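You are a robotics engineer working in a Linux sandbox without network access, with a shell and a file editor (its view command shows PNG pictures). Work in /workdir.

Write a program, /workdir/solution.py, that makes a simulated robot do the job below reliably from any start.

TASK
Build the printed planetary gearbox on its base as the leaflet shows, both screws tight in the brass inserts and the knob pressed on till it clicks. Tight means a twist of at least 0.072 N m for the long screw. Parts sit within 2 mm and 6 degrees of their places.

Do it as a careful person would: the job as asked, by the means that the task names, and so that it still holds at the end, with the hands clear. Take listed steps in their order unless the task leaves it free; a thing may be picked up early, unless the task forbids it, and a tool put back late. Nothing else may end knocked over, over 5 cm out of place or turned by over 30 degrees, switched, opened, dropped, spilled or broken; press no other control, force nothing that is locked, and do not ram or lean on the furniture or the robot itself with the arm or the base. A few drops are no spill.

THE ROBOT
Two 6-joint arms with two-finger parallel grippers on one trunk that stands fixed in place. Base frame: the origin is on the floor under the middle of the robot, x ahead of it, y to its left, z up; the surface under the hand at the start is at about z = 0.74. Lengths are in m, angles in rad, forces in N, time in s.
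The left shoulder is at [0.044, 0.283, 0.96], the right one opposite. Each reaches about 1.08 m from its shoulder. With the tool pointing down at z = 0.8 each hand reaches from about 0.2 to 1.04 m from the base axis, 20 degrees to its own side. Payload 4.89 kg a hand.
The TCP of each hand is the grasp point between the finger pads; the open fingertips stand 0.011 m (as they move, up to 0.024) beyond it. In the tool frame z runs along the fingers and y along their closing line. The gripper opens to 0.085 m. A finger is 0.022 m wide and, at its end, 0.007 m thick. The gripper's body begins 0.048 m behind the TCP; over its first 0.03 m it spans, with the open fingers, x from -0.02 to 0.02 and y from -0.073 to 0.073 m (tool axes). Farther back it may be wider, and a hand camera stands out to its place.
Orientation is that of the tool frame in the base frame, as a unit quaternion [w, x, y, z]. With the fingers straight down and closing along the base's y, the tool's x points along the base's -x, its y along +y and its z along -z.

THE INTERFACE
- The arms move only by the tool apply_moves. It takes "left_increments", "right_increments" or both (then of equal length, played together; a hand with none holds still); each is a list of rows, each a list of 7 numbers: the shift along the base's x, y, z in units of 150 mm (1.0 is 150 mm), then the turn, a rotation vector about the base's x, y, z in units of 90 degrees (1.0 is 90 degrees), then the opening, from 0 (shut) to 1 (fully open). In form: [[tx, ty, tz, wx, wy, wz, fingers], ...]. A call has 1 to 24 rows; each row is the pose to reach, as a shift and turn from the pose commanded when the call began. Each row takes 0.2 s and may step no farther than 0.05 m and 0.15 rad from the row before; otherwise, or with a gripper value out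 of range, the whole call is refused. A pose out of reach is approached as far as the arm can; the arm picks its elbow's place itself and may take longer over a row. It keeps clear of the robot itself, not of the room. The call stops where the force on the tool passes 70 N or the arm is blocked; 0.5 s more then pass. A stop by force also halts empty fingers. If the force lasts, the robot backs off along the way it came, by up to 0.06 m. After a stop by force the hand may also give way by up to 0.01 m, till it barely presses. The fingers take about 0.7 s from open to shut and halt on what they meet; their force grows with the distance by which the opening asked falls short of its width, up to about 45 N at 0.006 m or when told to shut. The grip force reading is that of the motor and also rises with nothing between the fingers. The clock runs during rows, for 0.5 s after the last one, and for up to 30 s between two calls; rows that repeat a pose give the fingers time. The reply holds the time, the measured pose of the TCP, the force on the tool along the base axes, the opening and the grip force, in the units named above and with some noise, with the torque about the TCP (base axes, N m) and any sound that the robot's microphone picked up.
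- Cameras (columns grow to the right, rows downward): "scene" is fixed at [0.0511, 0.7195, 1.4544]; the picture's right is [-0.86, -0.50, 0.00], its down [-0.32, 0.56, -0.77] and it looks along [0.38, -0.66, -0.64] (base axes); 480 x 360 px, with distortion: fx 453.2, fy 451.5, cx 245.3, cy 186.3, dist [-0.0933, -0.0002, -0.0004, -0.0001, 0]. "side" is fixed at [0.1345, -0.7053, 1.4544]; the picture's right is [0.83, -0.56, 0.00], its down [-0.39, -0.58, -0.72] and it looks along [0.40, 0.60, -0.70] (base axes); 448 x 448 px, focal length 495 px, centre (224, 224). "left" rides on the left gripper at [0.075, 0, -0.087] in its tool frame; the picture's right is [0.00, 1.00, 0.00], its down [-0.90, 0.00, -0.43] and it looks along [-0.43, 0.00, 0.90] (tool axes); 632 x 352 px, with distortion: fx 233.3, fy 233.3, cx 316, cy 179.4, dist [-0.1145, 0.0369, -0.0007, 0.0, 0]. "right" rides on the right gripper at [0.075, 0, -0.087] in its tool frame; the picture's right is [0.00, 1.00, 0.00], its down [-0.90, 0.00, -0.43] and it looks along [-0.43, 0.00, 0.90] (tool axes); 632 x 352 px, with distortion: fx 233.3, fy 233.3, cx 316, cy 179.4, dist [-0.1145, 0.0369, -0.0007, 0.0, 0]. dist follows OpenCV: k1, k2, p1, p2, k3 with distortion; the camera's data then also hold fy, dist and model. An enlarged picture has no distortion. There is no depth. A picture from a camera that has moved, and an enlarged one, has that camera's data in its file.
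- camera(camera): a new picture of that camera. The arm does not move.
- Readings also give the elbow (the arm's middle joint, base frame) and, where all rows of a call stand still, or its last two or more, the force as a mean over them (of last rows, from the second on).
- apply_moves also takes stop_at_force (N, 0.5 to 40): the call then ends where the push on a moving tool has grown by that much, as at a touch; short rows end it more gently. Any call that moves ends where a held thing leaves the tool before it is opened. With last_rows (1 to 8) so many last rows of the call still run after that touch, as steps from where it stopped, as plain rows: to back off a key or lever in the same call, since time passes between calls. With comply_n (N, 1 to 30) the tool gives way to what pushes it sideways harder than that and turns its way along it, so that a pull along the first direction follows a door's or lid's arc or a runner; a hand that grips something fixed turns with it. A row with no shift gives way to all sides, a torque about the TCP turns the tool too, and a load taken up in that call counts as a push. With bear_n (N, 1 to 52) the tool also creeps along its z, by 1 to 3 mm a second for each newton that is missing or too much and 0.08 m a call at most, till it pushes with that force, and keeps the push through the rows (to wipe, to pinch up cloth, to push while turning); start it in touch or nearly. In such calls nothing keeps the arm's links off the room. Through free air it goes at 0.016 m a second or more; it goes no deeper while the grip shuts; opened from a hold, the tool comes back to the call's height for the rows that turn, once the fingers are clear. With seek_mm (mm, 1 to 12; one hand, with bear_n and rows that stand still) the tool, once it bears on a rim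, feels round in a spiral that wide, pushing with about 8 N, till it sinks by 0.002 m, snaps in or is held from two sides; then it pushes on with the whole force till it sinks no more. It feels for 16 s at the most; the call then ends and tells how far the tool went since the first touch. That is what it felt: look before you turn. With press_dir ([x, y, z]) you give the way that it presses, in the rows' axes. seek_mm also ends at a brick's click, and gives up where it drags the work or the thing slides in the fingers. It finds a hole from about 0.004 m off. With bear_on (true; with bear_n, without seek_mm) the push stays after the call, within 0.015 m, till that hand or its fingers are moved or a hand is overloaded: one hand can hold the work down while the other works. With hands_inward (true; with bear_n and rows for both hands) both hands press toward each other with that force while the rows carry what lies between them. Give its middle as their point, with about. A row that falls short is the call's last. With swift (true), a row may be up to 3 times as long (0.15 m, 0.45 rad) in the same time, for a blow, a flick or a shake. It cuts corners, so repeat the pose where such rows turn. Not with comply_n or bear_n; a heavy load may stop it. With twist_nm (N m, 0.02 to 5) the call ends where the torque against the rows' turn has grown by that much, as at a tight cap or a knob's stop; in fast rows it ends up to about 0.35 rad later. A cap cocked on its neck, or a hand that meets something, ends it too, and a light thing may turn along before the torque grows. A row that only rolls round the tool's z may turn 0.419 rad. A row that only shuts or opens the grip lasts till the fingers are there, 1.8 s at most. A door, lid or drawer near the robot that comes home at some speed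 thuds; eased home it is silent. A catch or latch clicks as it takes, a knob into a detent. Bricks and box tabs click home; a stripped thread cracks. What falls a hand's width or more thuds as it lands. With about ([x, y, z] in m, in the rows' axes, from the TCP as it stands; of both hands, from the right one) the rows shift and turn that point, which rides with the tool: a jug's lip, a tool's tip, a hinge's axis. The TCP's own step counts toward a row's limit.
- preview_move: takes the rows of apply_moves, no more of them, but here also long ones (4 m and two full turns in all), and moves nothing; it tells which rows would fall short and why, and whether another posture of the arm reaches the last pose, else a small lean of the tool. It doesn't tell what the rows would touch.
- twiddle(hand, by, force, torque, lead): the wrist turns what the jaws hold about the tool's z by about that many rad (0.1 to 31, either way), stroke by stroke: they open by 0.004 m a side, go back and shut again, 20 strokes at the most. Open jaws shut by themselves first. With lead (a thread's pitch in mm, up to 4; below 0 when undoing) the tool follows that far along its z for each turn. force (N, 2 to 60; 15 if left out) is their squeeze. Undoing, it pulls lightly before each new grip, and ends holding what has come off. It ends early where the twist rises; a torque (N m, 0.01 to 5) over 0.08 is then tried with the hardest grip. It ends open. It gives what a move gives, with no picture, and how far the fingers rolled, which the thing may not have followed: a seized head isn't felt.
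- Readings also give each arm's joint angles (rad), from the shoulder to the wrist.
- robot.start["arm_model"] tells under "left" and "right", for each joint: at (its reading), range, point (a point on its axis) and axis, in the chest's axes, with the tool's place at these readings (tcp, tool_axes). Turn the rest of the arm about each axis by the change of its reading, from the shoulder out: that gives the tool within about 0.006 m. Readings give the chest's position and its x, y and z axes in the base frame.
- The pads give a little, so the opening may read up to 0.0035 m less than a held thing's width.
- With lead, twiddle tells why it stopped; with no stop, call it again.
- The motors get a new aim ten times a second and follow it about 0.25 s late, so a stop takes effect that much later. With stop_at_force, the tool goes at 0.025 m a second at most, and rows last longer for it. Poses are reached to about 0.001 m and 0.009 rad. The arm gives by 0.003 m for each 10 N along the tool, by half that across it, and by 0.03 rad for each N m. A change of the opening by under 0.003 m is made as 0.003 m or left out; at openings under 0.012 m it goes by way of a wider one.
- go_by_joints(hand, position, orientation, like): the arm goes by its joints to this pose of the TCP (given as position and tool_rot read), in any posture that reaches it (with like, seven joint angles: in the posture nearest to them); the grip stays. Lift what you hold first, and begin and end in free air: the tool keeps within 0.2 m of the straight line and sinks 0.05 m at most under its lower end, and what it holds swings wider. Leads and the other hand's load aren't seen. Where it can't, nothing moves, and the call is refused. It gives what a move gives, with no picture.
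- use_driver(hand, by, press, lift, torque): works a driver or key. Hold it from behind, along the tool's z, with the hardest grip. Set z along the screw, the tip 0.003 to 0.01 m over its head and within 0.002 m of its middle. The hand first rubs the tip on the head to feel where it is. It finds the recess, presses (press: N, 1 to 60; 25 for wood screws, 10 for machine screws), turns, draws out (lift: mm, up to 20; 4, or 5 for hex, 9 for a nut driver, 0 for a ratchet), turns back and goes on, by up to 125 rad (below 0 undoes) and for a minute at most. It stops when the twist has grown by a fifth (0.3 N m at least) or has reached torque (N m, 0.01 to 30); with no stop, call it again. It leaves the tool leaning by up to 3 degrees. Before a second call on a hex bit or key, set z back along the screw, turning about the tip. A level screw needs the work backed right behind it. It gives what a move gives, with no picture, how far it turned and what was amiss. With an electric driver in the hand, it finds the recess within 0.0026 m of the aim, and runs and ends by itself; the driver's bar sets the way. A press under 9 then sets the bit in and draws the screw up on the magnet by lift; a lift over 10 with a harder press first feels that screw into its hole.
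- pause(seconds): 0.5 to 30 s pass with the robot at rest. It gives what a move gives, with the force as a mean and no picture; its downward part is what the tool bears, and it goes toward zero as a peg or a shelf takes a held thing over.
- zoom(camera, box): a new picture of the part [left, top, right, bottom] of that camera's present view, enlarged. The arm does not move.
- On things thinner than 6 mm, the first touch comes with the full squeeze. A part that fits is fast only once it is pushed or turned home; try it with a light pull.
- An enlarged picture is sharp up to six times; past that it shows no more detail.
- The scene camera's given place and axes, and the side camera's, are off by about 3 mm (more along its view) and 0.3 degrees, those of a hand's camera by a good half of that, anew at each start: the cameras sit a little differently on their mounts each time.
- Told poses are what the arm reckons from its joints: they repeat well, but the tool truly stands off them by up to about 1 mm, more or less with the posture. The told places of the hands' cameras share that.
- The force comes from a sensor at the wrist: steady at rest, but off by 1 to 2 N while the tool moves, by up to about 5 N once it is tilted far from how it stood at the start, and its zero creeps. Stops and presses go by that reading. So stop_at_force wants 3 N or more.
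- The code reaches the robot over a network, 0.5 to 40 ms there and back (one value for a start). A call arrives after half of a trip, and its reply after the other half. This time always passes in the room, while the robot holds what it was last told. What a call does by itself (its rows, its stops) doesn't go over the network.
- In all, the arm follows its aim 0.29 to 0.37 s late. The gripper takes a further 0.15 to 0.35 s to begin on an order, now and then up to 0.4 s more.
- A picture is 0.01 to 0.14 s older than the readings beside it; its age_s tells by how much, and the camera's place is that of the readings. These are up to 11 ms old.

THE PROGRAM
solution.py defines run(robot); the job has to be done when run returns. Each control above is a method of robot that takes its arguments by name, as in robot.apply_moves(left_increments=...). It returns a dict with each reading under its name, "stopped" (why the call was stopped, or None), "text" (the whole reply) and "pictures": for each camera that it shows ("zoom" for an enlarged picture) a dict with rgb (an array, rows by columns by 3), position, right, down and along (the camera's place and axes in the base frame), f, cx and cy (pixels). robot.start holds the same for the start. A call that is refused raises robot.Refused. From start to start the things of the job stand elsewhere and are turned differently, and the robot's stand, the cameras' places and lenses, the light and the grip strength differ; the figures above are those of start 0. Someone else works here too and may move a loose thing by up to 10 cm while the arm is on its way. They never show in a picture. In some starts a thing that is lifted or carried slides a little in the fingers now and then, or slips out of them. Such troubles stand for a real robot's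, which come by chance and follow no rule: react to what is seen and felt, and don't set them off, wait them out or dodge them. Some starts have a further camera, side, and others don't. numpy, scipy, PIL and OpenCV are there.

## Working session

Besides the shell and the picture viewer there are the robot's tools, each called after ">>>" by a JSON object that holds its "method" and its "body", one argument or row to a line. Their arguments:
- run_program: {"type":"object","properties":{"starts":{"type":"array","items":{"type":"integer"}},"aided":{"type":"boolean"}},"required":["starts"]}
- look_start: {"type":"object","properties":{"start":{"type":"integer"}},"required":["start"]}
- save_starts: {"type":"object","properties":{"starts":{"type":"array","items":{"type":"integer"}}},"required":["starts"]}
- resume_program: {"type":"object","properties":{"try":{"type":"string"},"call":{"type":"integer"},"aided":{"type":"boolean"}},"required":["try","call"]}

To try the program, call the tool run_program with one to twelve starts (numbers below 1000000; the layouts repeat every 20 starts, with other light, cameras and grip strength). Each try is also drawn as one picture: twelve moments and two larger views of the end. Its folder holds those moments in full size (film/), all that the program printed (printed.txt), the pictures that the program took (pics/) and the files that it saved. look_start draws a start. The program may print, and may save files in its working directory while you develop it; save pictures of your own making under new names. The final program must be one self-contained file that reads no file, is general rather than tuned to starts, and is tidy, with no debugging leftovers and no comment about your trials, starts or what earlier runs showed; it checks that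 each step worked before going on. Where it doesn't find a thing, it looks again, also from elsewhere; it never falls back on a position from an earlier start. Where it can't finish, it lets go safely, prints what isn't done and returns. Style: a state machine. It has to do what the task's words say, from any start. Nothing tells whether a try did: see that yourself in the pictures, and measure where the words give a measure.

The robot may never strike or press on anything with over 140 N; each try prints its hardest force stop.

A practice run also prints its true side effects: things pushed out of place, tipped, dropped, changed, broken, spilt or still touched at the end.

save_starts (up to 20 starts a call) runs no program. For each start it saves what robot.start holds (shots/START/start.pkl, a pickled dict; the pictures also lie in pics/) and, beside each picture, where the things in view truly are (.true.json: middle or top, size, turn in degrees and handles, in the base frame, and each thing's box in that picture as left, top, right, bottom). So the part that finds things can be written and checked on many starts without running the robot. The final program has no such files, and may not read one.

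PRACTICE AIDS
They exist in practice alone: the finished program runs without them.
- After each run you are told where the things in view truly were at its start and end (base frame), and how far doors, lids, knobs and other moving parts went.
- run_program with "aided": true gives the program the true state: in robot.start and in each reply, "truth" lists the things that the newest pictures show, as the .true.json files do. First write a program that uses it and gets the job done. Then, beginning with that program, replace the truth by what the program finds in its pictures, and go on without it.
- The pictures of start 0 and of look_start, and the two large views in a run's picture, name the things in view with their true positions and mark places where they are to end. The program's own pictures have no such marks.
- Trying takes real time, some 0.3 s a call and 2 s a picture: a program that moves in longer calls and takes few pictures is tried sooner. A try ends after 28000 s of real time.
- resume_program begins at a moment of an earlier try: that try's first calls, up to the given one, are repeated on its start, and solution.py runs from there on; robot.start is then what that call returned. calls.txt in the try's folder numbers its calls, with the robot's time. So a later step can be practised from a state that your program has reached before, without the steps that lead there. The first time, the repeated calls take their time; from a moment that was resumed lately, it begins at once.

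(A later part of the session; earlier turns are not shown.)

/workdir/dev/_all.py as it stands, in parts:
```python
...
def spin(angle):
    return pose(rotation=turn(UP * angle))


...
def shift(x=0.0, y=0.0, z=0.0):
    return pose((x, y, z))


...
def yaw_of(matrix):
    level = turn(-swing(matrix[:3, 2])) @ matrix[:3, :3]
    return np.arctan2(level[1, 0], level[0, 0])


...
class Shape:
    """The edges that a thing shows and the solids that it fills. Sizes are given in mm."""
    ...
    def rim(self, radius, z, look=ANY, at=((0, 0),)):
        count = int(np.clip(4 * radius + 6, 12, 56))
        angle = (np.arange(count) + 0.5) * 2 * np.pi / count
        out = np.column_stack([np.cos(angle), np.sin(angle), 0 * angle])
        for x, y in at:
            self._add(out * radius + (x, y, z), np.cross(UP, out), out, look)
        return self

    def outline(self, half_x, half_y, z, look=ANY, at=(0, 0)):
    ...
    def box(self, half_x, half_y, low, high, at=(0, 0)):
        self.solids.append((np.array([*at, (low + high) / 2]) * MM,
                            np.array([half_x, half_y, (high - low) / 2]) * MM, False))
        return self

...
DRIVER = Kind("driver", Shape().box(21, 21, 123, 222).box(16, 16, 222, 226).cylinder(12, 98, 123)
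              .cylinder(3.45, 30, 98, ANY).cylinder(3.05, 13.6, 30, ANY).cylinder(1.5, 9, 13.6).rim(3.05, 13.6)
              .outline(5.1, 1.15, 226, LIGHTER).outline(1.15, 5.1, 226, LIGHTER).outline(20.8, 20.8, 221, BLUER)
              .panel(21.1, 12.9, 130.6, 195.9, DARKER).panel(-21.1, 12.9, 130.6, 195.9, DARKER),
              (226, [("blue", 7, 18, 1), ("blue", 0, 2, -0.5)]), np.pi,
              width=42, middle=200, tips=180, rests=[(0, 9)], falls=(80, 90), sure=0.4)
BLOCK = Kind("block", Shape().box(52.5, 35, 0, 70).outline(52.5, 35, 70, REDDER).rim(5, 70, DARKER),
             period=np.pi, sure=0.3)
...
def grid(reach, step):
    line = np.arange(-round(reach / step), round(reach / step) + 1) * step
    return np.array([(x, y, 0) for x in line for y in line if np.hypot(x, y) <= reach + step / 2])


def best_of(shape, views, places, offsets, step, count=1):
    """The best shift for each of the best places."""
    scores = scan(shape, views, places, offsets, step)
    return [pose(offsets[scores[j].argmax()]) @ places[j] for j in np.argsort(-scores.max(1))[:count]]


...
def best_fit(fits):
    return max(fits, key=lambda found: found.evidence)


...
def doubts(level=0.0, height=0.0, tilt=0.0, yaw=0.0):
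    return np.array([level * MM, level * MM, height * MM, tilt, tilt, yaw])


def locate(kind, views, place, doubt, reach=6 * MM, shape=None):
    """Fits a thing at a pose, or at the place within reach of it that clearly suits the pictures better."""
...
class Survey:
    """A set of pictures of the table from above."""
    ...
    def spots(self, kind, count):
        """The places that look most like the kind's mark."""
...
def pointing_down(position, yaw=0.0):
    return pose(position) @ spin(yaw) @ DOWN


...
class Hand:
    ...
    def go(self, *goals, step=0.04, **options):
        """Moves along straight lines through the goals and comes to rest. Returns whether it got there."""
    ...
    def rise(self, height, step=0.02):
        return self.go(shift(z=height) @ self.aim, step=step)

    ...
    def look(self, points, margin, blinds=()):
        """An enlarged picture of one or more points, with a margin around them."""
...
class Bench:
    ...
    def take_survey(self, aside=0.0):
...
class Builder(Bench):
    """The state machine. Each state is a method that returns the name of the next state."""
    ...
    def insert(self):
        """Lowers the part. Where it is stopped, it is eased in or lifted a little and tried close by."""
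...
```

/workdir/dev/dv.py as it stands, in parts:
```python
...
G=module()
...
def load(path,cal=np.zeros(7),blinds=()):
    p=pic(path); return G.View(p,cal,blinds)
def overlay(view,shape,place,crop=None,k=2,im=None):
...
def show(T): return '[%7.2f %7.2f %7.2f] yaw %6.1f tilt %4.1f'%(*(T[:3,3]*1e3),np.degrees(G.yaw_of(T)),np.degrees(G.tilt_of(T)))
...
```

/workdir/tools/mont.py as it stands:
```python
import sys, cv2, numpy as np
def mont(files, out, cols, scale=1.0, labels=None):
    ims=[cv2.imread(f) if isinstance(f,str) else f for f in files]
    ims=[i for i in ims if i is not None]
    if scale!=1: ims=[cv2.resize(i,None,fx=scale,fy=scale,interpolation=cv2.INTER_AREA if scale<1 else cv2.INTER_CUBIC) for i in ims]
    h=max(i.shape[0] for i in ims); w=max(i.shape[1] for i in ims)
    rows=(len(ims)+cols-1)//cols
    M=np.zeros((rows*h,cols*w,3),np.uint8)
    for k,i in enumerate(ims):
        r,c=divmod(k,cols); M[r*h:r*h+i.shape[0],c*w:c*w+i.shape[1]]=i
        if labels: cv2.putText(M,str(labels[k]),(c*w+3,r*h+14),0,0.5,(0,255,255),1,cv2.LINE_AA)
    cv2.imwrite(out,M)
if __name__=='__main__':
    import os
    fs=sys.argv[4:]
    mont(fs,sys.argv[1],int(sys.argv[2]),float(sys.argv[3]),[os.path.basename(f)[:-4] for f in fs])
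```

```bash
cd /workdir; cat dev/exp24.py | head -30; cat tools/snap.sh; cat > dev/exp25.py <<'EOF'
import sys; sys.path.insert(0,'/workdir/dev')
from dv import *
def main(robot):
    B=G.Builder(robot); B.right.rise(max(1.12-B.right.aim[2,3],0),0.04)
    s=B.take_survey(); G.DRIVER.mark=(135,[("blue",0,20,1)]); hand=B.right
    spot=s.spots(G.DRIVER,1)[0][0]; print(spot)
    for y in (0.07,-0.07):
        hand.go(G.pointing_down((spot[0]+0.01,spot[1]+y,1.12)))
        hand.look([spot+G.UP*0.09,spot-G.UP*0.1],0.065); print(hand.bias*1e3)
EOF
cat > solution.py <<'EOF'
import sys; sys.path.insert(0,'/workdir/dev')
import exp25
def run(robot): exp25.main(robot)
EOF
```

```text
import sys,time; sys.path.insert(0,'/workdir/dev')
from dv import *
def main(robot):
    B=G.Builder(robot); h=B.left; h.mount=np.array([-1.5278,-2.1484,-2.5936,-1.8256,0.015,0.4225,1.4056])*1e-3
    B.park(B.right)
    base=G.shift(0.4014,0.060,0.74)@G.spin(np.radians(15.4))
    g0=G.pointing_down((0.405,0.045,0.85),1.52); log=open('log.txt','w')
    h.go(G.shift(z=0.1)@g0)
    steps=[(0,0,0)]*1+[(0.25*k,0,0) for k in range(1,8)]+[(0,0.25*k,0) for k in range(8)]+[(0,0,-4*k) for k in range(8)]+[(0,0.25*k,0) for k in range(7,-1,-1)]
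    for s in steps:
        goal=G.shift(*np.multiply(s,1e-3))@g0
        h.go(goal); r=robot.pause(seconds=0.5); h.read(r)
        v=h.look(G.carry(base,[0,0,0.03]),0.045)
        f=G.locate(G.BASE,[v],base,G.doubts(3,1,0,0.02))
        cam=v.told@G.inverse(h.seat)
        print('aim %5.2f %5.2f %6.2f | read-aim %5.2f %5.2f %5.2f | cam-aim %5.2f %5.2f %5.2f | base %5.2f %5.2f %5.2f %.2f'%(*s,*(h.tool-goal)[:3,3]*1e3,*(cam-goal)[:3,3]*1e3,*(f.place-base)[:3,3]*1e3,f.share),np.round(np.degrees(r['left_joint angles']),2)[[0,1,3,4]],file=log,flush=True)
#!/bin/bash
# snap.sh NAME [main-args]: freeze src and point solution.py (dev wrapper) at it
rm -rf /workdir/dev/snap/$1; mkdir -p /workdir/dev/snap/$1; cp /workdir/src/*.py /workdir/dev/snap/$1/
cat /workdir/src/*.py > /workdir/dev/snap/$1.txt
cat > /workdir/solution.py <<EOT
import sys, os; sys.path.insert(0,'/workdir/dev'); os.environ['SRC']='/workdir/dev/snap/$1'
import wrap
def run(robot): ${2:-wrap.main(robot)}
EOT
```

>>> {"method": "run_program", "body": {
  "starts": [69,74,75,76,79,51]
}}

```text
start 69: the program ran to its end; ended at 30 s after 23 calls; force stops 0; side effects: none; picture: runs/027_start69/film.png
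truly, at the start (base frame, m): gearbox base middle [0.384, -0.131, 0.755], turned -82.0 degrees; planet gear middle [0.404, 0.071, 0.749], turned 84.0 degrees; planet gear middle [0.545, -0.128, 0.746], turned -100.0 degrees; planet gear middle [0.441, -0.019, 0.746], turned -56.0 degrees; planet gear middle [0.312, -0.03, 0.746], turned -46.0 degrees; planet gear middle [0.247, 0.25, 0.746], turned -131.0 degrees; planet gear middle [0.301, 0.225, 0.746], turned -44.0 degrees; ball bearing middle [0.323, 0.023, 0.756], turned -86.0 degrees; ball bearing middle [0.378, 0.026, 0.756], turned -86.0 degrees; output carrier middle [0.27, -0.449, 0.757], turned -179.0 degrees; middle carrier middle [0.27, -0.283, 0.756], turned -21.0 degrees; sun gear middle [0.289, -0.104, 0.761], turned 124.0 degrees; dowel pin middle [0.383, -0.25, 0.785], turned -97.0 degrees; dowel pin middle [0.379, -0.284, 0.785], turned -97.0 degrees; ring gear middle [0.56, -0.051, 0.752], turned -43.0 degrees; ring gear middle [0.516, 0.104, 0.752], turned -140.0 degrees
truly, at the end (base frame, m): gearbox base middle [0.384, -0.131, 0.755], turned -82.0 degrees; planet gear middle [0.404, 0.071, 0.749], turned 84.0 degrees; planet gear middle [0.545, -0.128, 0.746], turned -100.0 degrees; planet gear middle [0.441, -0.019, 0.746], turned -56.0 degrees; planet gear middle [0.312, -0.03, 0.746], turned -46.0 degrees; planet gear middle [0.247, 0.25, 0.746], turned -131.0 degrees; planet gear middle [0.301, 0.225, 0.746], turned -44.0 degrees; ball bearing middle [0.323, 0.023, 0.756], turned -86.0 degrees; ball bearing middle [0.378, 0.026, 0.756], turned -86.0 degrees; output carrier middle [0.27, -0.449, 0.757], turned -179.0 degrees; middle carrier middle [0.27, -0.283, 0.756], turned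 -21.0 degrees; sun gear middle [0.289, -0.104, 0.761], turned 124.0 degrees; dowel pin middle [0.383, -0.25, 0.785], turned -97.0 degrees; dowel pin middle [0.379, -0.284, 0.785], turned -97.0 degrees; ring gear middle [0.56, -0.051, 0.752], turned -43.0 degrees; ring gear middle [0.516, 0.104, 0.752], turned -140.0 degrees
[ 0.3805 -0.463   0.875 ]
[ 0.0817 -0.5147 -0.1877]
[-0.1378 -0.4866 -0.3044]

start 74: the program ran to its end; ended at 30 s after 23 calls; force stops 0; side effects: none; picture: runs/027_start74/film.png
truly, at the start (base frame, m): gearbox base middle [0.402, 0.06, 0.755], turned 15.0 degrees; planet gear middle [0.514, 0.405, 0.746], turned -20.0 degrees; planet gear middle [0.631, 0.108, 0.746], turned 126.0 degrees; planet gear middle [0.664, 0.15, 0.746], turned -112.0 degrees; planet gear middle [0.53, 0.038, 0.746], turned 128.0 degrees; planet gear middle [0.322, 0.307, 0.746], turned -112.0 degrees; planet gear middle [0.551, 0.128, 0.746], turned 109.0 degrees; ball bearing middle [0.402, 0.157, 0.756], turned -90.0 degrees; ball bearing middle [0.458, 0.157, 0.756], turned -90.0 degrees; output carrier middle [0.406, -0.061, 0.757], turned 167.0 degrees; middle carrier middle [0.618, 0.027, 0.756], turned 124.0 degrees; sun gear middle [0.331, -0.161, 0.761], turned -106.0 degrees; dowel pin middle [0.471, -0.138, 0.785], turned -89.0 degrees; dowel pin middle [0.471, -0.173, 0.785], turned -89.0 degrees; ring gear middle [0.645, 0.3, 0.752], turned 137.0 degrees; ring gear middle [0.547, 0.266, 0.752], turned -80.0 degrees
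truly, at the end (base frame, m): gearbox base middle [0.402, 0.06, 0.755], turned 15.0 degrees; planet gear middle [0.514, 0.405, 0.746], turned -20.0 degrees; planet gear middle [0.631, 0.108, 0.746], turned 126.0 degrees; planet gear middle [0.664, 0.15, 0.746], turned -112.0 degrees; planet gear middle [0.53, 0.038, 0.746], turned 128.0 degrees; planet gear middle [0.322, 0.307, 0.746], turned -112.0 degrees; planet gear middle [0.551, 0.128, 0.746], turned 109.0 degrees; ball bearing middle [0.402, 0.157, 0.756], turned -90.0 degrees; ball bearing middle [0.458, 0.157, 0.756], turned -90.0 degrees; output carrier middle [0.406, -0.061, 0.757], turned 167.0 degrees; middle carrier middle [0.618, 0.027, 0.756], turned 124.0 degrees; sun gear middle [0.331, -0.161, 0.761], turned -106.0 degrees; dowel pin middle [0.471, -0.138, 0.785], turned -89.0 degrees; dowel pin middle [0.471, -0.173, 0.785], turned -89.0 degrees; ring gear middle [0.645, 0.3, 0.752], turned 137.0 degrees; ring gear middle [0.547, 0.266, 0.752], turned -80.0 degrees
[ 0.538  -0.2605  0.875 ]
[ 0.5596  0.2547 -0.5208]
[ 0.1985  0.254  -0.2874]

start 75: the program ran to its end; ended at 31 s after 23 calls; force stops 0; side effects: none; picture: runs/027_start75/film.png
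truly, at the start (base frame, m): gearbox base middle [0.414, -0.178, 0.755], turned -104.0 degrees; planet gear middle [0.491, -0.06, 0.746], turned 75.0 degrees; planet gear middle [0.428, 0.043, 0.746], turned 77.0 degrees; planet gear middle [0.47, 0.012, 0.746], turned -28.0 degrees; planet gear middle [0.224, -0.023, 0.746], turned -169.0 degrees; planet gear middle [0.464, 0.081, 0.746], turned -175.0 degrees; planet gear middle [0.403, -0.077, 0.746], turned -106.0 degrees; ball bearing middle [0.29, -0.014, 0.756], turned -94.0 degrees; ball bearing middle [0.346, -0.018, 0.756], turned -94.0 degrees; output carrier middle [0.268, -0.495, 0.757], turned 159.0 degrees; middle carrier middle [0.552, -0.295, 0.756], turned 136.0 degrees; sun gear middle [0.45, -0.453, 0.761], turned -40.0 degrees; dowel pin middle [0.38, -0.306, 0.785], turned -87.0 degrees; dowel pin middle [0.382, -0.341, 0.785], turned -87.0 degrees; ring gear middle [0.544, -0.185, 0.752], turned 40.0 degrees; ring gear middle [0.271, -0.113, 0.752], turned -150.0 degrees
truly, at the end (base frame, m): gearbox base middle [0.414, -0.178, 0.755], turned -104.0 degrees; planet gear middle [0.491, -0.06, 0.746], turned 75.0 degrees; planet gear middle [0.428, 0.043, 0.746], turned 77.0 degrees; planet gear middle [0.47, 0.012, 0.746], turned -28.0 degrees; planet gear middle [0.224, -0.023, 0.746], turned -169.0 degrees; planet gear middle [0.464, 0.081, 0.746], turned -175.0 degrees; planet gear middle [0.403, -0.077, 0.746], turned -106.0 degrees; ball bearing middle [0.29, -0.014, 0.756], turned -94.0 degrees; ball bearing middle [0.346, -0.018, 0.756], turned -94.0 degrees; output carrier middle [0.268, -0.495, 0.757], turned 159.0 degrees; middle carrier middle [0.552, -0.295, 0.756],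 turned 136.0 degrees; sun gear middle [0.45, -0.453, 0.761], turned -40.0 degrees; dowel pin middle [0.38, -0.306, 0.785], turned -87.0 degrees; dowel pin middle [0.382, -0.341, 0.785], turned -87.0 degrees; ring gear middle [0.544, -0.185, 0.752], turned 40.0 degrees; ring gear middle [0.271, -0.113, 0.752], turned -150.0 degrees
[ 0.5365 -0.499   0.875 ]
[ 0.0814 -0.7067 -0.3297]
[ 0.1583 -0.7442 -0.1497]

start 76: the program ran to its end; ended at 29 s after 23 calls; force stops 0; side effects: none; picture: runs/027_start76/film.png
truly, at the start (base frame, m): gearbox base middle [0.498, -0.016, 0.755], turned 52.0 degrees; planet gear middle [0.45, 0.092, 0.746], turned -90.0 degrees; planet gear middle [0.41, 0.096, 0.746], turned -86.0 degrees; planet gear middle [0.308, 0.157, 0.746], turned 126.0 degrees; planet gear middle [0.446, -0.16, 0.746], turned 113.0 degrees; planet gear middle [0.332, -0.194, 0.746], turned -107.0 degrees; planet gear middle [0.248, 0.151, 0.746], turned 30.0 degrees; ball bearing middle [0.255, -0.086, 0.756], turned -86.0 degrees; ball bearing middle [0.311, -0.082, 0.756], turned -86.0 degrees; output carrier middle [0.549, -0.434, 0.757], turned 12.0 degrees; middle carrier middle [0.232, -0.315, 0.756], turned -90.0 degrees; sun gear middle [0.487, -0.359, 0.761], turned -73.0 degrees; dowel pin middle [0.377, -0.293, 0.785], turned -99.0 degrees; dowel pin middle [0.372, -0.328, 0.785], turned -99.0 degrees; ring gear middle [0.259, -0.178, 0.752], turned -78.0 degrees; ring gear middle [0.521, 0.155, 0.752], turned 7.0 degrees
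truly, at the end (base frame, m): gearbox base middle [0.498, -0.016, 0.755], turned 52.0 degrees; planet gear middle [0.45, 0.092, 0.746], turned -90.0 degrees; planet gear middle [0.41, 0.096, 0.746], turned -86.0 degrees; planet gear middle [0.308, 0.157, 0.746], turned 126.0 degrees; planet gear middle [0.446, -0.16, 0.746], turned 113.0 degrees; planet gear middle [0.332, -0.194, 0.746], turned -107.0 degrees; planet gear middle [0.248, 0.151, 0.746], turned 30.0 degrees; ball bearing middle [0.255, -0.086, 0.756], turned -86.0 degrees; ball bearing middle [0.311, -0.082, 0.756], turned -86.0 degrees; output carrier middle [0.549, -0.434, 0.757], turned 12.0 degrees; middle carrier middle [0.232, -0.315, 0.756], turned -90.0 degrees; sun gear middle [0.487, -0.359, 0.761], turned -73.0 degrees; dowel pin middle [0.377, -0.293, 0.785], turned -99.0 degrees; dowel pin middle [0.372, -0.328, 0.785], turned -99.0 degrees; ring gear middle [0.259, -0.178, 0.752], turned -78.0 degrees; ring gear middle [0.521, 0.155, 0.752], turned 7.0 degrees
[ 0.4525 -0.535   0.875 ]
[-0.4157 -0.1614 -0.3134]
[-0.3884 -0.0999 -0.4897]

start 79: the program ran to its end; ended at 30 s after 23 calls; force stops 0; side effects: none; picture: runs/027_start79/film.png
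truly, at the start (base frame, m): gearbox base middle [0.423, 0.017, 0.755], turned 173.0 degrees; planet gear middle [0.395, 0.146, 0.752], turned -25.0 degrees; planet gear middle [0.284, 0.12, 0.746], turned 161.0 degrees; planet gear middle [0.471, 0.168, 0.746], turned -99.0 degrees; planet gear middle [0.273, -0.046, 0.746], turned 49.0 degrees; planet gear middle [0.489, 0.272, 0.746], turned -156.0 degrees; planet gear middle [0.533, -0.043, 0.746], turned 144.0 degrees; ball bearing middle [0.352, 0.107, 0.756], turned -90.0 degrees; ball bearing middle [0.408, 0.107, 0.756], turned -90.0 degrees; output carrier middle [0.42, -0.171, 0.757], turned -138.0 degrees; middle carrier middle [0.432, -0.26, 0.756], turned -10.0 degrees; sun gear middle [0.622, -0.147, 0.761], turned 54.0 degrees; dowel pin middle [0.353, -0.148, 0.785], turned -100.0 degrees; dowel pin middle [0.347, -0.183, 0.785], turned -100.0 degrees; ring gear middle [0.588, 0.134, 0.752], turned 173.0 degrees; ring gear middle [0.563, 0.259, 0.752], turned 113.0 degrees
truly, at the end (base frame, m): gearbox base middle [0.423, 0.017, 0.755], turned 173.0 degrees; planet gear middle [0.395, 0.146, 0.752], turned -25.0 degrees; planet gear middle [0.284, 0.12, 0.746], turned 161.0 degrees; planet gear middle [0.471, 0.168, 0.746], turned -99.0 degrees; planet gear middle [0.273, -0.046, 0.746], turned 49.0 degrees; planet gear middle [0.489, 0.272, 0.746], turned -156.0 degrees; planet gear middle [0.533, -0.043, 0.746], turned 144.0 degrees; ball bearing middle [0.352, 0.107, 0.756], turned -90.0 degrees; ball bearing middle [0.408, 0.107, 0.756], turned -90.0 degrees; output carrier middle [0.42, -0.171, 0.757], turned -138.0 degrees; middle carrier middle [0.432, -0.26, 0.756], turned -10.0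 degrees; sun gear middle [0.622, -0.147, 0.761], turned 54.0 degrees; dowel pin middle [0.353, -0.148, 0.785], turned -100.0 degrees; dowel pin middle [0.347, -0.183, 0.785], turned -100.0 degrees; ring gear middle [0.588, 0.134, 0.752], turned 173.0 degrees; ring gear middle [0.563, 0.259, 0.752], turned 113.0 degrees
[ 0.421  -0.3595  0.875 ]
[ 0.4591  0.1929 -0.0625]
[ 0.5318 -0.034  -0.2861]

start 51: the program ran to its end; ended at 30 s after 23 calls; force stops 0; side effects: none; picture: runs/027_start51/film.png
truly, at the start (base frame, m): gearbox base middle [0.398, -0.063, 0.755], turned -84.0 degrees; planet gear middle [0.472, 0.166, 0.746], turned 74.0 degrees; planet gear middle [0.31, -0.039, 0.746], turned 70.0 degrees; planet gear middle [0.444, 0.277, 0.746], turned 149.0 degrees; planet gear middle [0.427, 0.199, 0.746], turned -17.0 degrees; planet gear middle [0.312, -0.117, 0.746], turned 72.0 degrees; planet gear middle [0.327, 0.152, 0.752], turned -172.0 degrees; ball bearing middle [0.278, 0.055, 0.756], turned -97.0 degrees; ball bearing middle [0.333, 0.048, 0.756], turned -97.0 degrees; output carrier middle [0.256, -0.081, 0.757], turned 104.0 degrees; middle carrier middle [0.238, -0.369, 0.756], turned 128.0 degrees; sun gear middle [0.226, -0.284, 0.761], turned 82.0 degrees; dowel pin middle [0.363, -0.175, 0.785], turned -88.0 degrees; dowel pin middle [0.364, -0.21, 0.785], turned -88.0 degrees; ring gear middle [0.526, -0.009, 0.752], turned -105.0 degrees; ring gear middle [0.463, 0.095, 0.752], turned 173.0 degrees
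truly, at the end (base frame, m): gearbox base middle [0.398, -0.063, 0.755], turned -84.0 degrees; planet gear middle [0.472, 0.166, 0.746], turned 74.0 degrees; planet gear middle [0.31, -0.039, 0.746], turned 70.0 degrees; planet gear middle [0.444, 0.277, 0.746], turned 149.0 degrees; planet gear middle [0.427, 0.199, 0.746], turned -17.0 degrees; planet gear middle [0.312, -0.117, 0.746], turned 72.0 degrees; planet gear middle [0.327, 0.152, 0.752], turned -172.0 degrees; ball bearing middle [0.278, 0.055, 0.756], turned -97.0 degrees; ball bearing middle [0.333, 0.048, 0.756], turned -97.0 degrees; output carrier middle [0.256, -0.081, 0.757], turned 104.0 degrees; middle carrier middle [0.238, -0.369, 0.756], turned 128.0 degrees; sun gear middle [0.226, -0.284, 0.761], turned 82.0 degrees; dowel pin middle [0.363, -0.175, 0.785], turned -88.0 degrees; dowel pin middle [0.364, -0.21, 0.785], turned -88.0 degrees; ring gear middle [0.526, -0.009, 0.752], turned -105.0 degrees; ring gear middle [0.463, 0.095, 0.752], turned 173.0 degrees
[ 0.4375 -0.421   0.875 ]
[-0.1379 -0.1435 -0.4463]
[-0.4573  0.3367 -0.263 ]
```

```bash
cd /workdir; cat > dev/t_drv.py <<'EOF'
import sys,time; sys.path.insert(0,'/workdir/dev')
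from dv import *
ims=[]
for r in sorted(glob.glob('/workdir/runs/027_*')):
    vs=[load(p) for p in sorted(glob.glob(r+'/pics/*_zoom.png'))[8:10]]
    ims+=[v.rgb[:,:,::-1] for v in vs]
mont(ims,'/workdir/v/a.jpg',3)
EOF
python3 dev/t_drv.py
```

```text
(no output)
```

View /workdir/v/a.jpg

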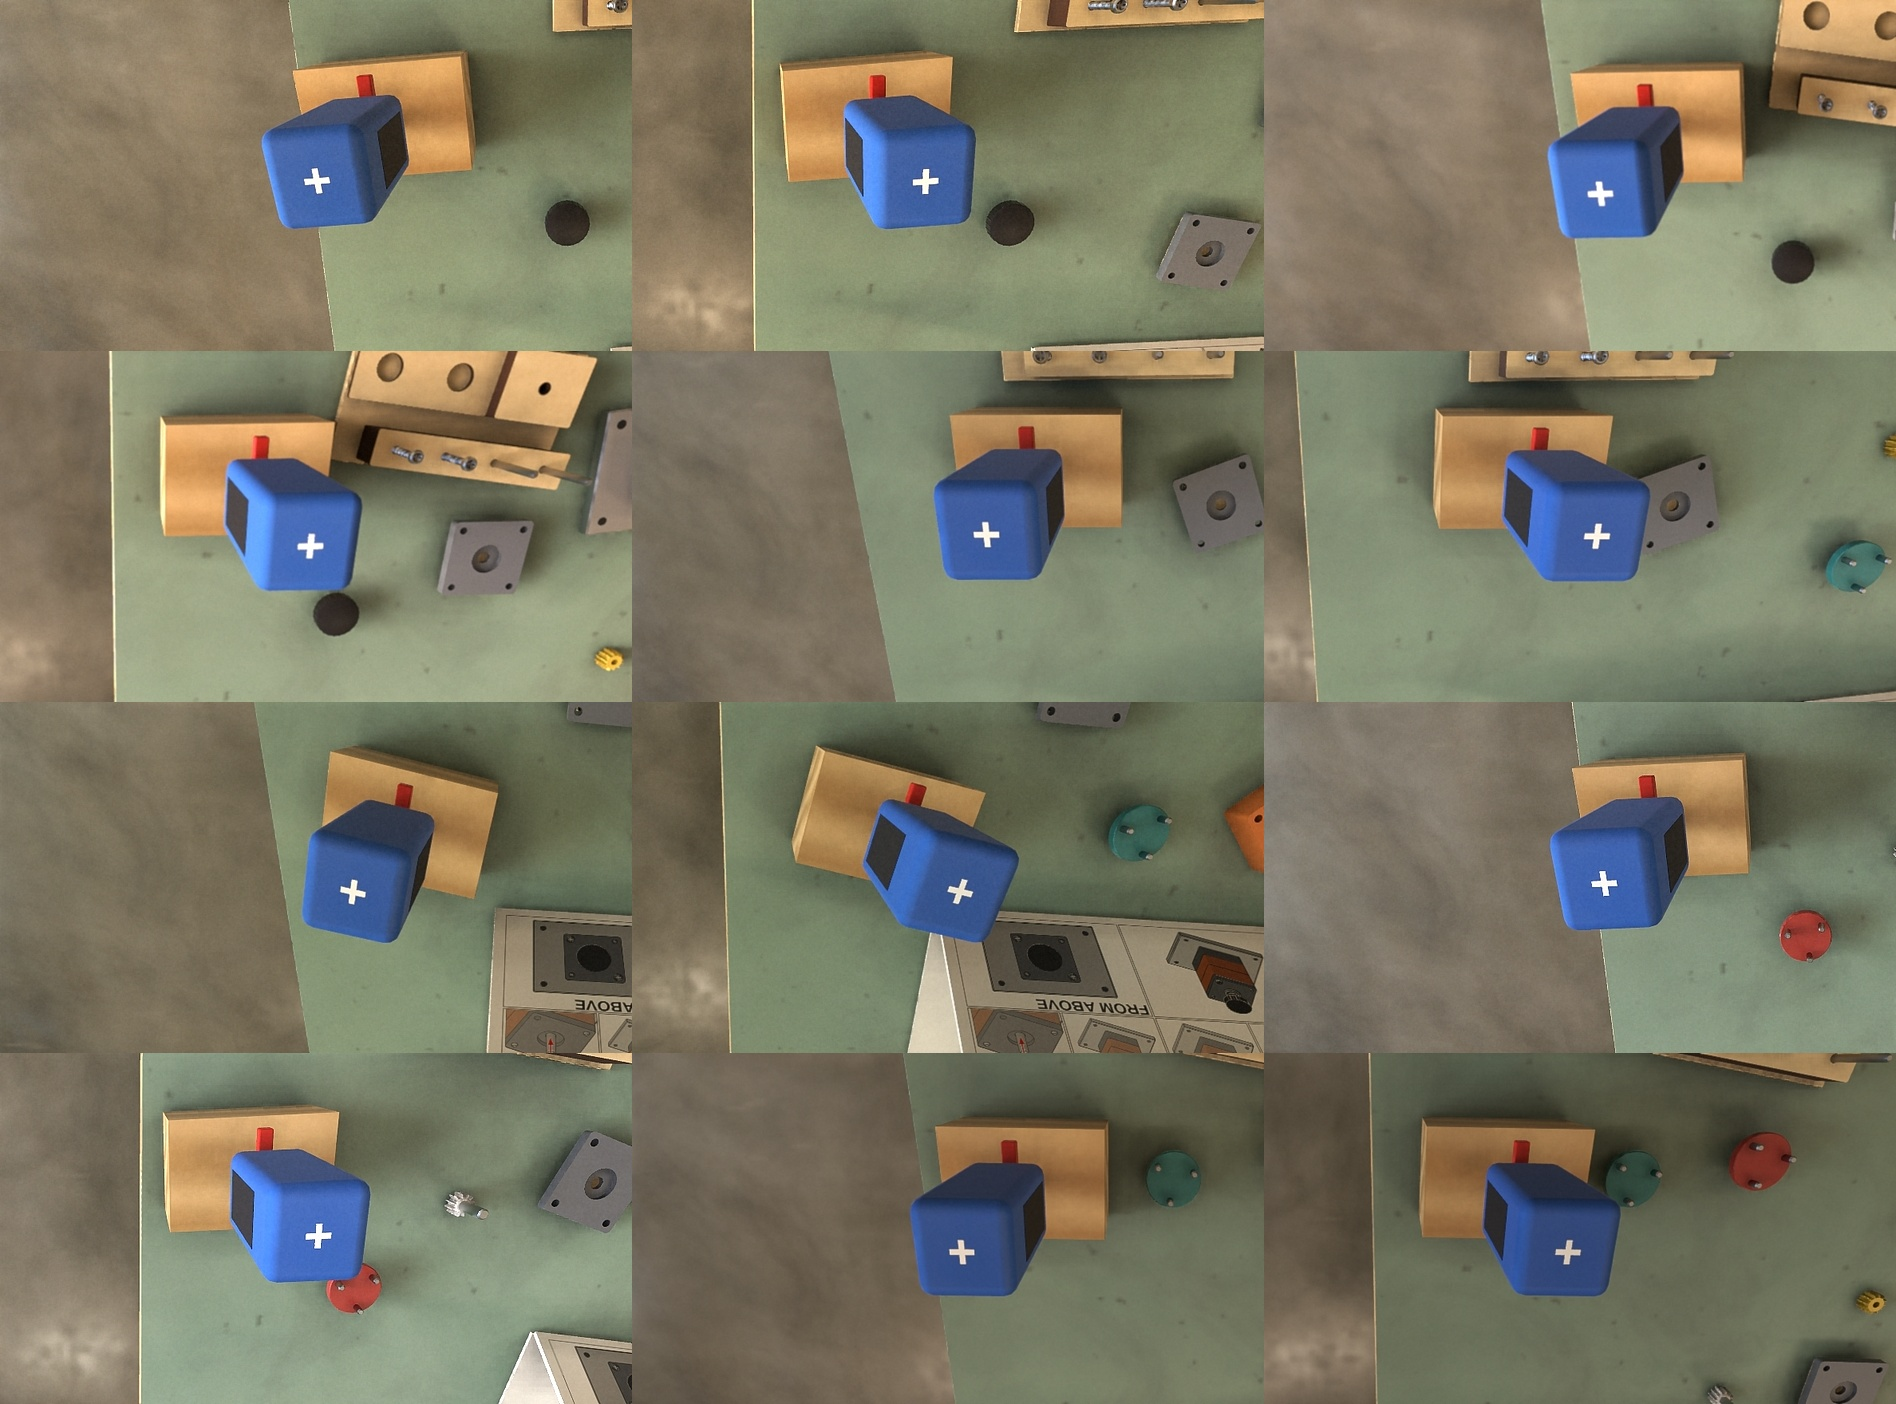

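```bash
cd /workdir; cat > dev/t_drv.py <<'EOF'
import sys,time; sys.path.insert(0,'/workdir/dev')
from dv import *
MM=1e-3
ims=[]
G.DRIVER.mark=(135,[("blue",0,20,1)])
shapes={'old':G.BLOCK.shape,'new':G.Shape().box(52.5,35,0,70).outline(52.5,35,70).outline(52.5,35,0,G.REDDER).rim(5,70,G.DARKER)}
for r in sorted(glob.glob('/workdir/runs/027_*')):
    P=sorted(glob.glob(r+'/pics/*_zoom.png')); s=G.Survey([load(p) for p in P[:8]]); spot=s.spots(G.DRIVER,1)[0][0]
    vs=[load(p) for p in P[8:10]]; t=time.process_time()
    places=[G.shift(*spot[:2],G.TABLE)@G.spin(a) for a in np.arange(0,np.pi,0.1)]
    starts=G.best_of(G.DRIVER.shape,vs,places,G.grid(0.03,2.5*MM),2.5*MM,3)
    d=G.best_fit(G.locate(G.DRIVER,vs,st,G.doubts(5,2,0.01,0.05),3*MM) for st in starts)
    print(r[-7:],show(d.place),'%.2f'%d.share,d.count,'%.1fs'%(time.process_time()-t))
    for v in vs: v.blinds.append((G.DRIVER.shape,d.place))
    for name,sh in shapes.items():
        b=G.locate(G.BLOCK,vs,G.shift(*d.place[:2,3],G.TABLE)@G.spin(G.yaw_of(d.place)),G.doubts(3,0,0,0.3),4*MM,sh)
        print('   ',name,show(b.place),'%.2f'%b.share,b.count)
    ims+=[overlay(vs[0],sh,b.place,crop=400)]; vs[1].blinds=[]; ims+=[overlay(vs[1],G.DRIVER.shape,d.place,crop=400)]
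mont(ims,'/workdir/v/a.jpg',4)
EOF
python3 dev/t_drv.py
```

```text
start51 [ 436.37 -425.76  739.27] yaw   94.3 tilt  0.4 0.80 172 0.8s
    old [ 436.56 -425.19  740.00] yaw   94.5 tilt  0.0 0.68 78
    new [ 436.69 -425.39  740.00] yaw   94.5 tilt  0.0 0.77 134
start69 [ 383.91 -459.99  738.63] yaw   91.0 tilt  0.1 0.74 168 0.8s
    old [ 384.18 -459.36  740.00] yaw   90.9 tilt  0.0 0.78 78
    new [ 384.27 -459.58  740.00] yaw   91.0 tilt  0.0 0.81 134
start74 [ 537.08 -249.59  740.34] yaw   90.2 tilt  0.2 0.80 175 0.8s
    old [ 537.68 -249.06  740.00] yaw   90.2 tilt  0.0 0.61 78
    new [ 537.82 -249.68  740.00] yaw   90.0 tilt  0.0 0.84 134
start75 [ 539.45 -488.95  739.44] yaw   76.9 tilt  0.4 0.81 187 0.8s
    old [ 539.35 -489.29  740.00] yaw   76.5 tilt  0.0 0.60 79
    new [ 539.52 -489.37  740.00] yaw   76.6 tilt  0.0 0.89 121
start76 [ 451.27 -529.08  740.16] yaw   92.2 tilt  0.2 0.80 168 1.2s
    old [ 452.07 -528.85  740.00] yaw   92.4 tilt  0.0 0.54 77
    new [ 452.12 -529.01  740.00] yaw   92.5 tilt  0.0 0.91 133
start79 [ 427.70 -360.21  738.06] yaw   88.5 tilt  0.3 0.80 168 1.2s
    old [ 427.82 -360.22  740.00] yaw   88.8 tilt  0.0 0.50 78
    new [ 428.02 -359.39  740.00] yaw   88.8 tilt  0.0 0.79 134
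```

View /workdir/v/a.jpg

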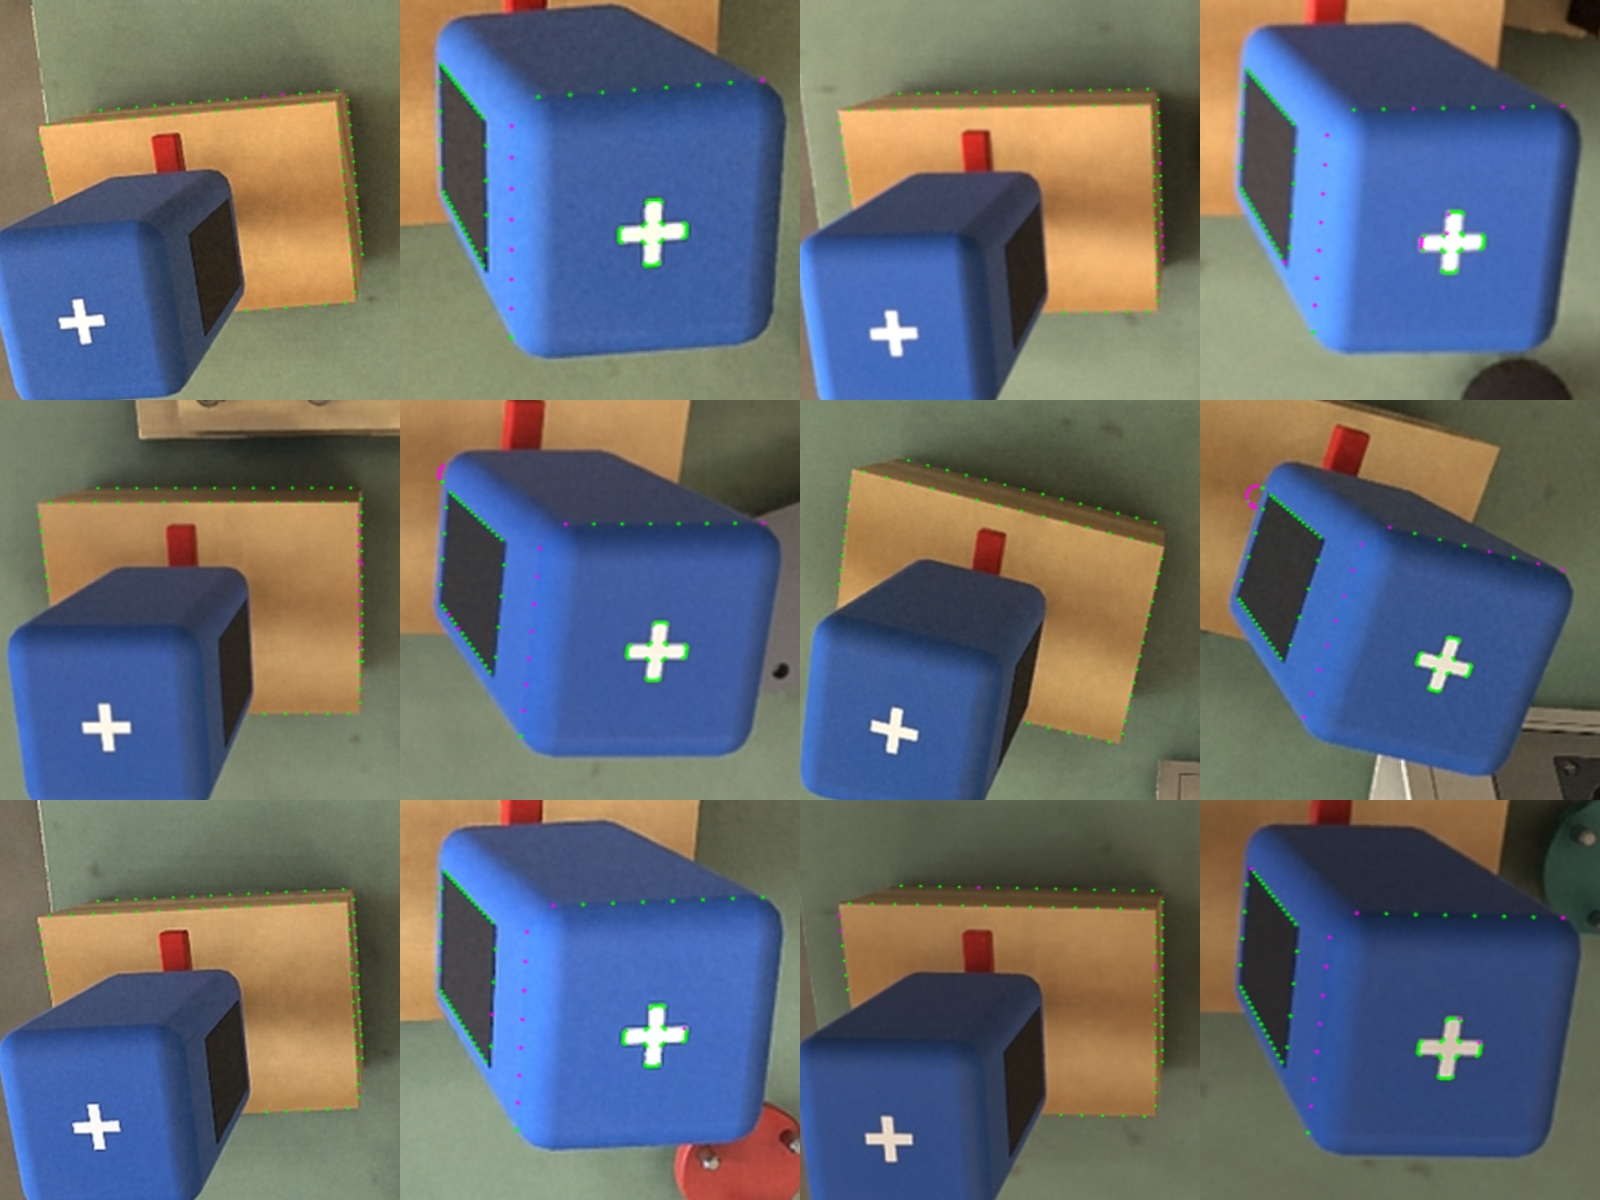

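```bash
cd /workdir; for r in runs/022_start4[0-5] runs/023_*; do echo $r; awk '/^== pick \[the screws/{f=1} /^== .*\[the knob/{f=0} f' $r/log.txt | grep "^    grasp\|measure_part\|measure_block\|^    check  " | cut -c1-150; done 2>&1 | head -120
```

```text
runs/022_start40
runs/022_start41
runs/022_start42
    measure_part   #621 [ 506.50 -389.81  740.19] yaw   17.7 tilt  0.2 share 0.13  moved  6.32  3.31  0.52
runs/022_start43
runs/022_start44
    measure_part   #495 [ 456.36 -428.57  740.68] yaw   65.2 tilt  0.2 share 0.71  moved  1.08 -0.12  0.23
    measure_part   #619 [ 356.01   45.91  755.27] yaw  -19.4 tilt 88.4 share 0.13  moved  5.66 -2.89 -6.38
runs/022_start45
    measure_part   #564 [ 501.35 -352.20  740.06] yaw   65.7 tilt  0.1 share 0.63  moved -0.35  0.25 -0.91
    check          #610 [ 502.32 -351.70  740.57] yaw   65.2 tilt  0.0 share 0.33  moved  0.74  1.76  0.57
runs/023_start69
    measure_part   #512 [ 385.59 -460.27  740.20] yaw   89.8 tilt  1.0 share 0.78  moved  1.14  0.74  0.20
    grasp          #518 [ 385.41 -460.44  815.96] yaw   90.1 tilt  1.3 share 0.68  in tool  0.59 -0.40 -0.44 MOVED
    grasp          #528 [ 368.09 -160.78  859.85] yaw   90.3 tilt  0.3 share 0.67  in tool -0.06 -0.01 -0.44 
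    grasp          #550 [ 368.86 -160.11  858.95] yaw   90.2 tilt  0.2 share 0.61  in tool  0.02 -0.09 -0.43 
    grasp          #559 [ 404.40 -107.83  860.18] yaw   90.2 tilt  0.1 share 0.72  in tool  0.03 -0.25 -0.26 
    grasp          #573 [ 384.46 -429.31  850.02] yaw   90.9 tilt  0.5 share 0.68  in tool  0.04 -0.12 -0.39 
    measure_block  #574 [ 386.28 -461.05  740.00] yaw   90.8 tilt  0.0 share 0.47  moved  1.82 -0.05  0.00
    check          #583 [ 389.09 -460.16  739.69] yaw   80.2 tilt  0.4 share 0.48  moved  2.82  0.90 -0.31
runs/023_start70
    measure_part   #521 [ 510.20 -335.74  740.24] yaw   76.0 tilt  0.2 share 0.87  moved -0.49 -0.26  0.24
    grasp          #529 [ 510.73 -336.06  815.84] yaw   75.9 tilt  0.6 share 0.72  in tool  0.99  0.42 -0.79 MOVED
    grasp          #539 [ 414.22   40.11  859.53] yaw   89.7 tilt  0.1 share 0.60  in tool  0.05  0.31 -0.10 
    grasp          #548 [ 460.60   -4.12  859.99] yaw   90.0 tilt  0.1 share 0.52  in tool -0.21  0.10  0.04 
    grasp          #561 [ 518.48 -304.53  849.68] yaw   75.9 tilt  0.2 share 0.63  in tool -0.21  0.11 -0.25 
    measure_block  #562 [ 510.63 -335.85  740.00] yaw   75.7 tilt  0.0 share 0.59  moved -0.06 -0.37  0.00
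    check          #571 [ 510.18 -336.31  740.88] yaw   76.1 tilt  0.8 share 0.84  moved -0.45 -0.47  0.88
runs/023_start72
    measure_part   #485 [ 605.31 -449.05  740.18] yaw   94.5 tilt  0.2 share 0.91  moved -0.32  0.34  0.18
    grasp          #491 [ 605.66 -449.12  815.51] yaw   94.4 tilt  0.4 share 0.73  in tool  0.67 -0.38 -1.13 MOVED
    grasp          #501 [ 573.20 -172.28  858.77] yaw   89.4 tilt  0.1 share 0.47  in tool  0.11 -0.09  0.04 
    grasp          #510 [ 534.17 -123.29  859.86] yaw   90.1 tilt  0.4 share 0.71  in tool  0.33  0.21  0.16 
    grasp          #523 [ 603.28 -417.53  849.87] yaw   94.4 tilt  0.5 share 0.70  in tool  0.23 -0.17 -0.16 
    measure_block  #524 [ 605.80 -449.87  740.00] yaw   94.2 tilt  0.0 share 0.66  moved  0.17 -0.48  0.00
    check          #537 [ 605.65 -447.72  740.94] yaw   93.6 tilt  0.1 share 0.55  moved -0.15  2.14  0.94
runs/023_start73
    measure_part   #468 [ 508.63 -456.64  740.15] yaw   55.9 tilt  0.3 share 0.90  moved -0.74  0.02  0.15
    grasp          #474 [ 508.54 -457.05  815.27] yaw   55.7 tilt  0.2 share 0.70  in tool  0.28 -0.06 -0.62 
    grasp          #484 [ 482.79  -44.70  855.91] yaw   89.8 tilt  0.3 share 0.67  in tool  0.61 -0.31  2.94 MOVED
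    grasp          #503 [ 484.64  -45.37  850.43] yaw   89.2 tilt  0.4 share 0.48  in tool  0.02 -0.07 -0.31 
    grasp          #513 [ 443.18    4.46  859.93] yaw   90.0 tilt  0.2 share 0.64  in tool  0.28  0.31 -0.31 
    grasp          #527 [ 527.62 -429.65  850.39] yaw   55.6 tilt  0.1 share 0.70  in tool  0.04  0.16 -0.68 
    measure_block  #528 [ 509.13 -456.27  740.00] yaw   55.6 tilt  0.0 share 0.58  moved -0.24  0.38  0.00
    check          #541 [ 506.86 -460.01  739.93] yaw   55.4 tilt  0.7 share 0.35  moved -2.27 -3.74 -0.07
runs/023_start74
runs/023_start75
    measure_part   #447 [ 540.05 -489.57  740.30] yaw   77.0 tilt  0.3 share 0.92  moved  0.06 -0.20  0.30
    grasp          #453 [ 540.34 -490.05  815.34] yaw   76.9 tilt  0.3 share 0.71  in tool  0.38 -0.30 -0.44 
    grasp          #463 [ 392.08 -193.33  858.45] yaw   90.0 tilt  0.4 share 0.60  in tool  0.02 -0.54 -0.14 
    grasp          #472 [ 444.86 -165.33  859.78] yaw   90.3 tilt  0.2 share 0.60  in tool  0.20 -0.61 -0.18 
    grasp          #485 [ 547.58 -458.34  849.72] yaw   76.5 tilt  0.1 share 0.61  in tool  0.32 -0.54  0.08 
    measure_block  #486 [ 540.15 -490.50  740.00] yaw   76.5 tilt  0.0 share 0.70  moved  0.16 -1.12  0.00
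    check          #495 [ 543.08 -485.50  740.01] yaw   75.7 tilt  1.0 share 0.35  moved  2.94  5.00  0.01
runs/023_start76
    measure_part   #456 [ 455.81 -526.69  740.68] yaw  105.8 tilt  0.6 share 0.69  moved  1.65  3.07  0.68
    grasp          #462 [ 454.57 -529.42  815.44] yaw  106.8 tilt  1.1 share 0.60  in tool  1.05  0.31 -0.04 
    grasp          #473 [ 469.75  -16.10  858.36] yaw   89.2 tilt  0.8 share 0.33  in tool  0.62  0.09  0.61 
    grasp          #499 [ 466.52  -20.15  859.42] yaw   90.6 tilt  0.9 share 0.60  in tool  1.18  0.34 -0.02 
    grasp          #527 [ 468.81  -15.72  859.52] yaw   90.3 tilt  0.4 share 0.45  in tool  0.27  0.26  0.14 
    grasp          #536 [ 529.73  -20.91  860.92] yaw   90.1 tilt  1.1 share 0.54  in tool  1.18  0.34 -0.83 MOVED
    grasp          #550 [ 454.01 -498.00  850.41] yaw   92.8 tilt  0.2 share 0.67  in tool  0.10 -0.04  0.04 
    measure_block  #551 [ 453.98 -530.01  740.00] yaw   92.5 tilt  0.0 share 0.61  moved -0.18 -0.25  0.00
    grasp          #568 [ 453.05 -497.85  849.56] yaw   92.3 tilt  0.1 share 0.70  in tool  0.04  0.21  0.29 
    measure_block  #569 [ 454.02 -529.77  740.00] yaw   92.5 tilt  0.0 share 0.62  moved  0.04  0.23  0.00
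runs/023_start77
    measure_part   #444 [ 560.15 -349.58  740.46] yaw  114.9 tilt  0.2 share 0.93  moved -0.61 -0.19  0.46
    grasp          #450 [ 561.25 -349.29  815.16] yaw  114.3 tilt  0.6 share 0.67  in tool  0.26 -0.21  0.21 
    grasp          #461 [ 385.94  -36.19  859.26] yaw  -90.4 tilt  0.5 share 0.60  in tool -0.19 -0.24 -0.30 
runs/023_start78
    measure_part   #453 [ 480.10 -415.01  740.35] yaw   85.5 tilt  0.3 share 0.93  moved  0.25  1.24  0.35
    grasp          #459 [ 479.77 -414.82  814.49] yaw   85.6 tilt  0.5 share 0.59  in tool -0.07  0.65 -0.24 
    grasp          #469 [ 467.35  -91.27  859.44] yaw   89.6 tilt  0.6 share 0.68  in tool  0.45  0.42 -0.49 
    grasp          #479 [ 510.29  -46.41  859.50] yaw   90.3 tilt  0.6 share 0.65  in tool  0.73  0.63 -0.23 
    grasp          #495 [ 481.97 -383.24  850.23] yaw   86.0 tilt  0.5 share 0.60  in tool -0.05  0.62 -0.07 
    measure_block  #496 [ 479.67 -415.86  740.00] yaw   85.4 tilt  0.0 share 0.69  moved -0.18  0.39 -0.00
    check          #504 [ 479.36 -416.36  740.20] yaw   85.3 tilt  0.5 share 0.80  moved -0.31 -0.50  0.20
runs/023_start79
    measure_part   #484 [ 457.06 -362.65  740.04] yaw   83.5 tilt  0.0 share 0.08  moved -2.79 -1.48  0.04
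    measure_part   #617 [ 425.18 -358.60  740.45] yaw  109.7 tilt  1.1 share 0.85  moved  0.47  0.51  0.27
    grasp          #623 [ 424.91 -355.94  815.93] yaw  109.9 tilt  0.9 share 0.38  in tool -0.02  0.88 -0.20 
    grasp          #634 [ 439.82   -7.51  858.63] yaw  -88.7 tilt  0.4 share 0.32  in tool  0.04 -0.10  0.28 
    grasp          #658 [ 439.52   -7.71  858.88] yaw  -88.8 tilt  0.6 share 0.28  in tool -0.12  0.03 -0.06 
    grasp          #675 [ 439.33   -5.62  859.40] yaw  -88.6 tilt  0.6 share 0.28  in tool  0.10 -0.09  0.22 
    grasp          #694 [ 442.74   -8.15  859.39] yaw  -90.0 tilt  0.1 share 0.43  in tool -0.04 -0.24  0.12 
    grasp          #704 [ 403.52   44.49  860.53] yaw  -89.8 tilt  1.0 share 0.70  in tool  0.56 -0.07 -0.59 MOVED
    grasp          #717 [ 428.76 -392.79  848.92] yaw   89.5 tilt  0.3 share 0.78  in tool -0.19  0.70 -0.31 
    measure_block  #718 [ 427.24 -360.76  740.00] yaw   88.9 tilt  0.0 share 0.68  moved -0.03 -0.19  0.00
    grasp          #739 [ 426.65 -391.89  848.15] yaw   89.0 tilt  0.2 share 0.75  in tool  0.09  0.66 -0.05 
    measure_block  #740 [ 427.17 -360.92  740.00] yaw   88.9 tilt  0.0 share 0.69  moved -0.07 -0.16  0.00
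    check          #753 [ 426.52 -359.06  740.15] yaw   89.2 tilt  0.7 share 0.90  moved -0.65  1.86  0.15
```

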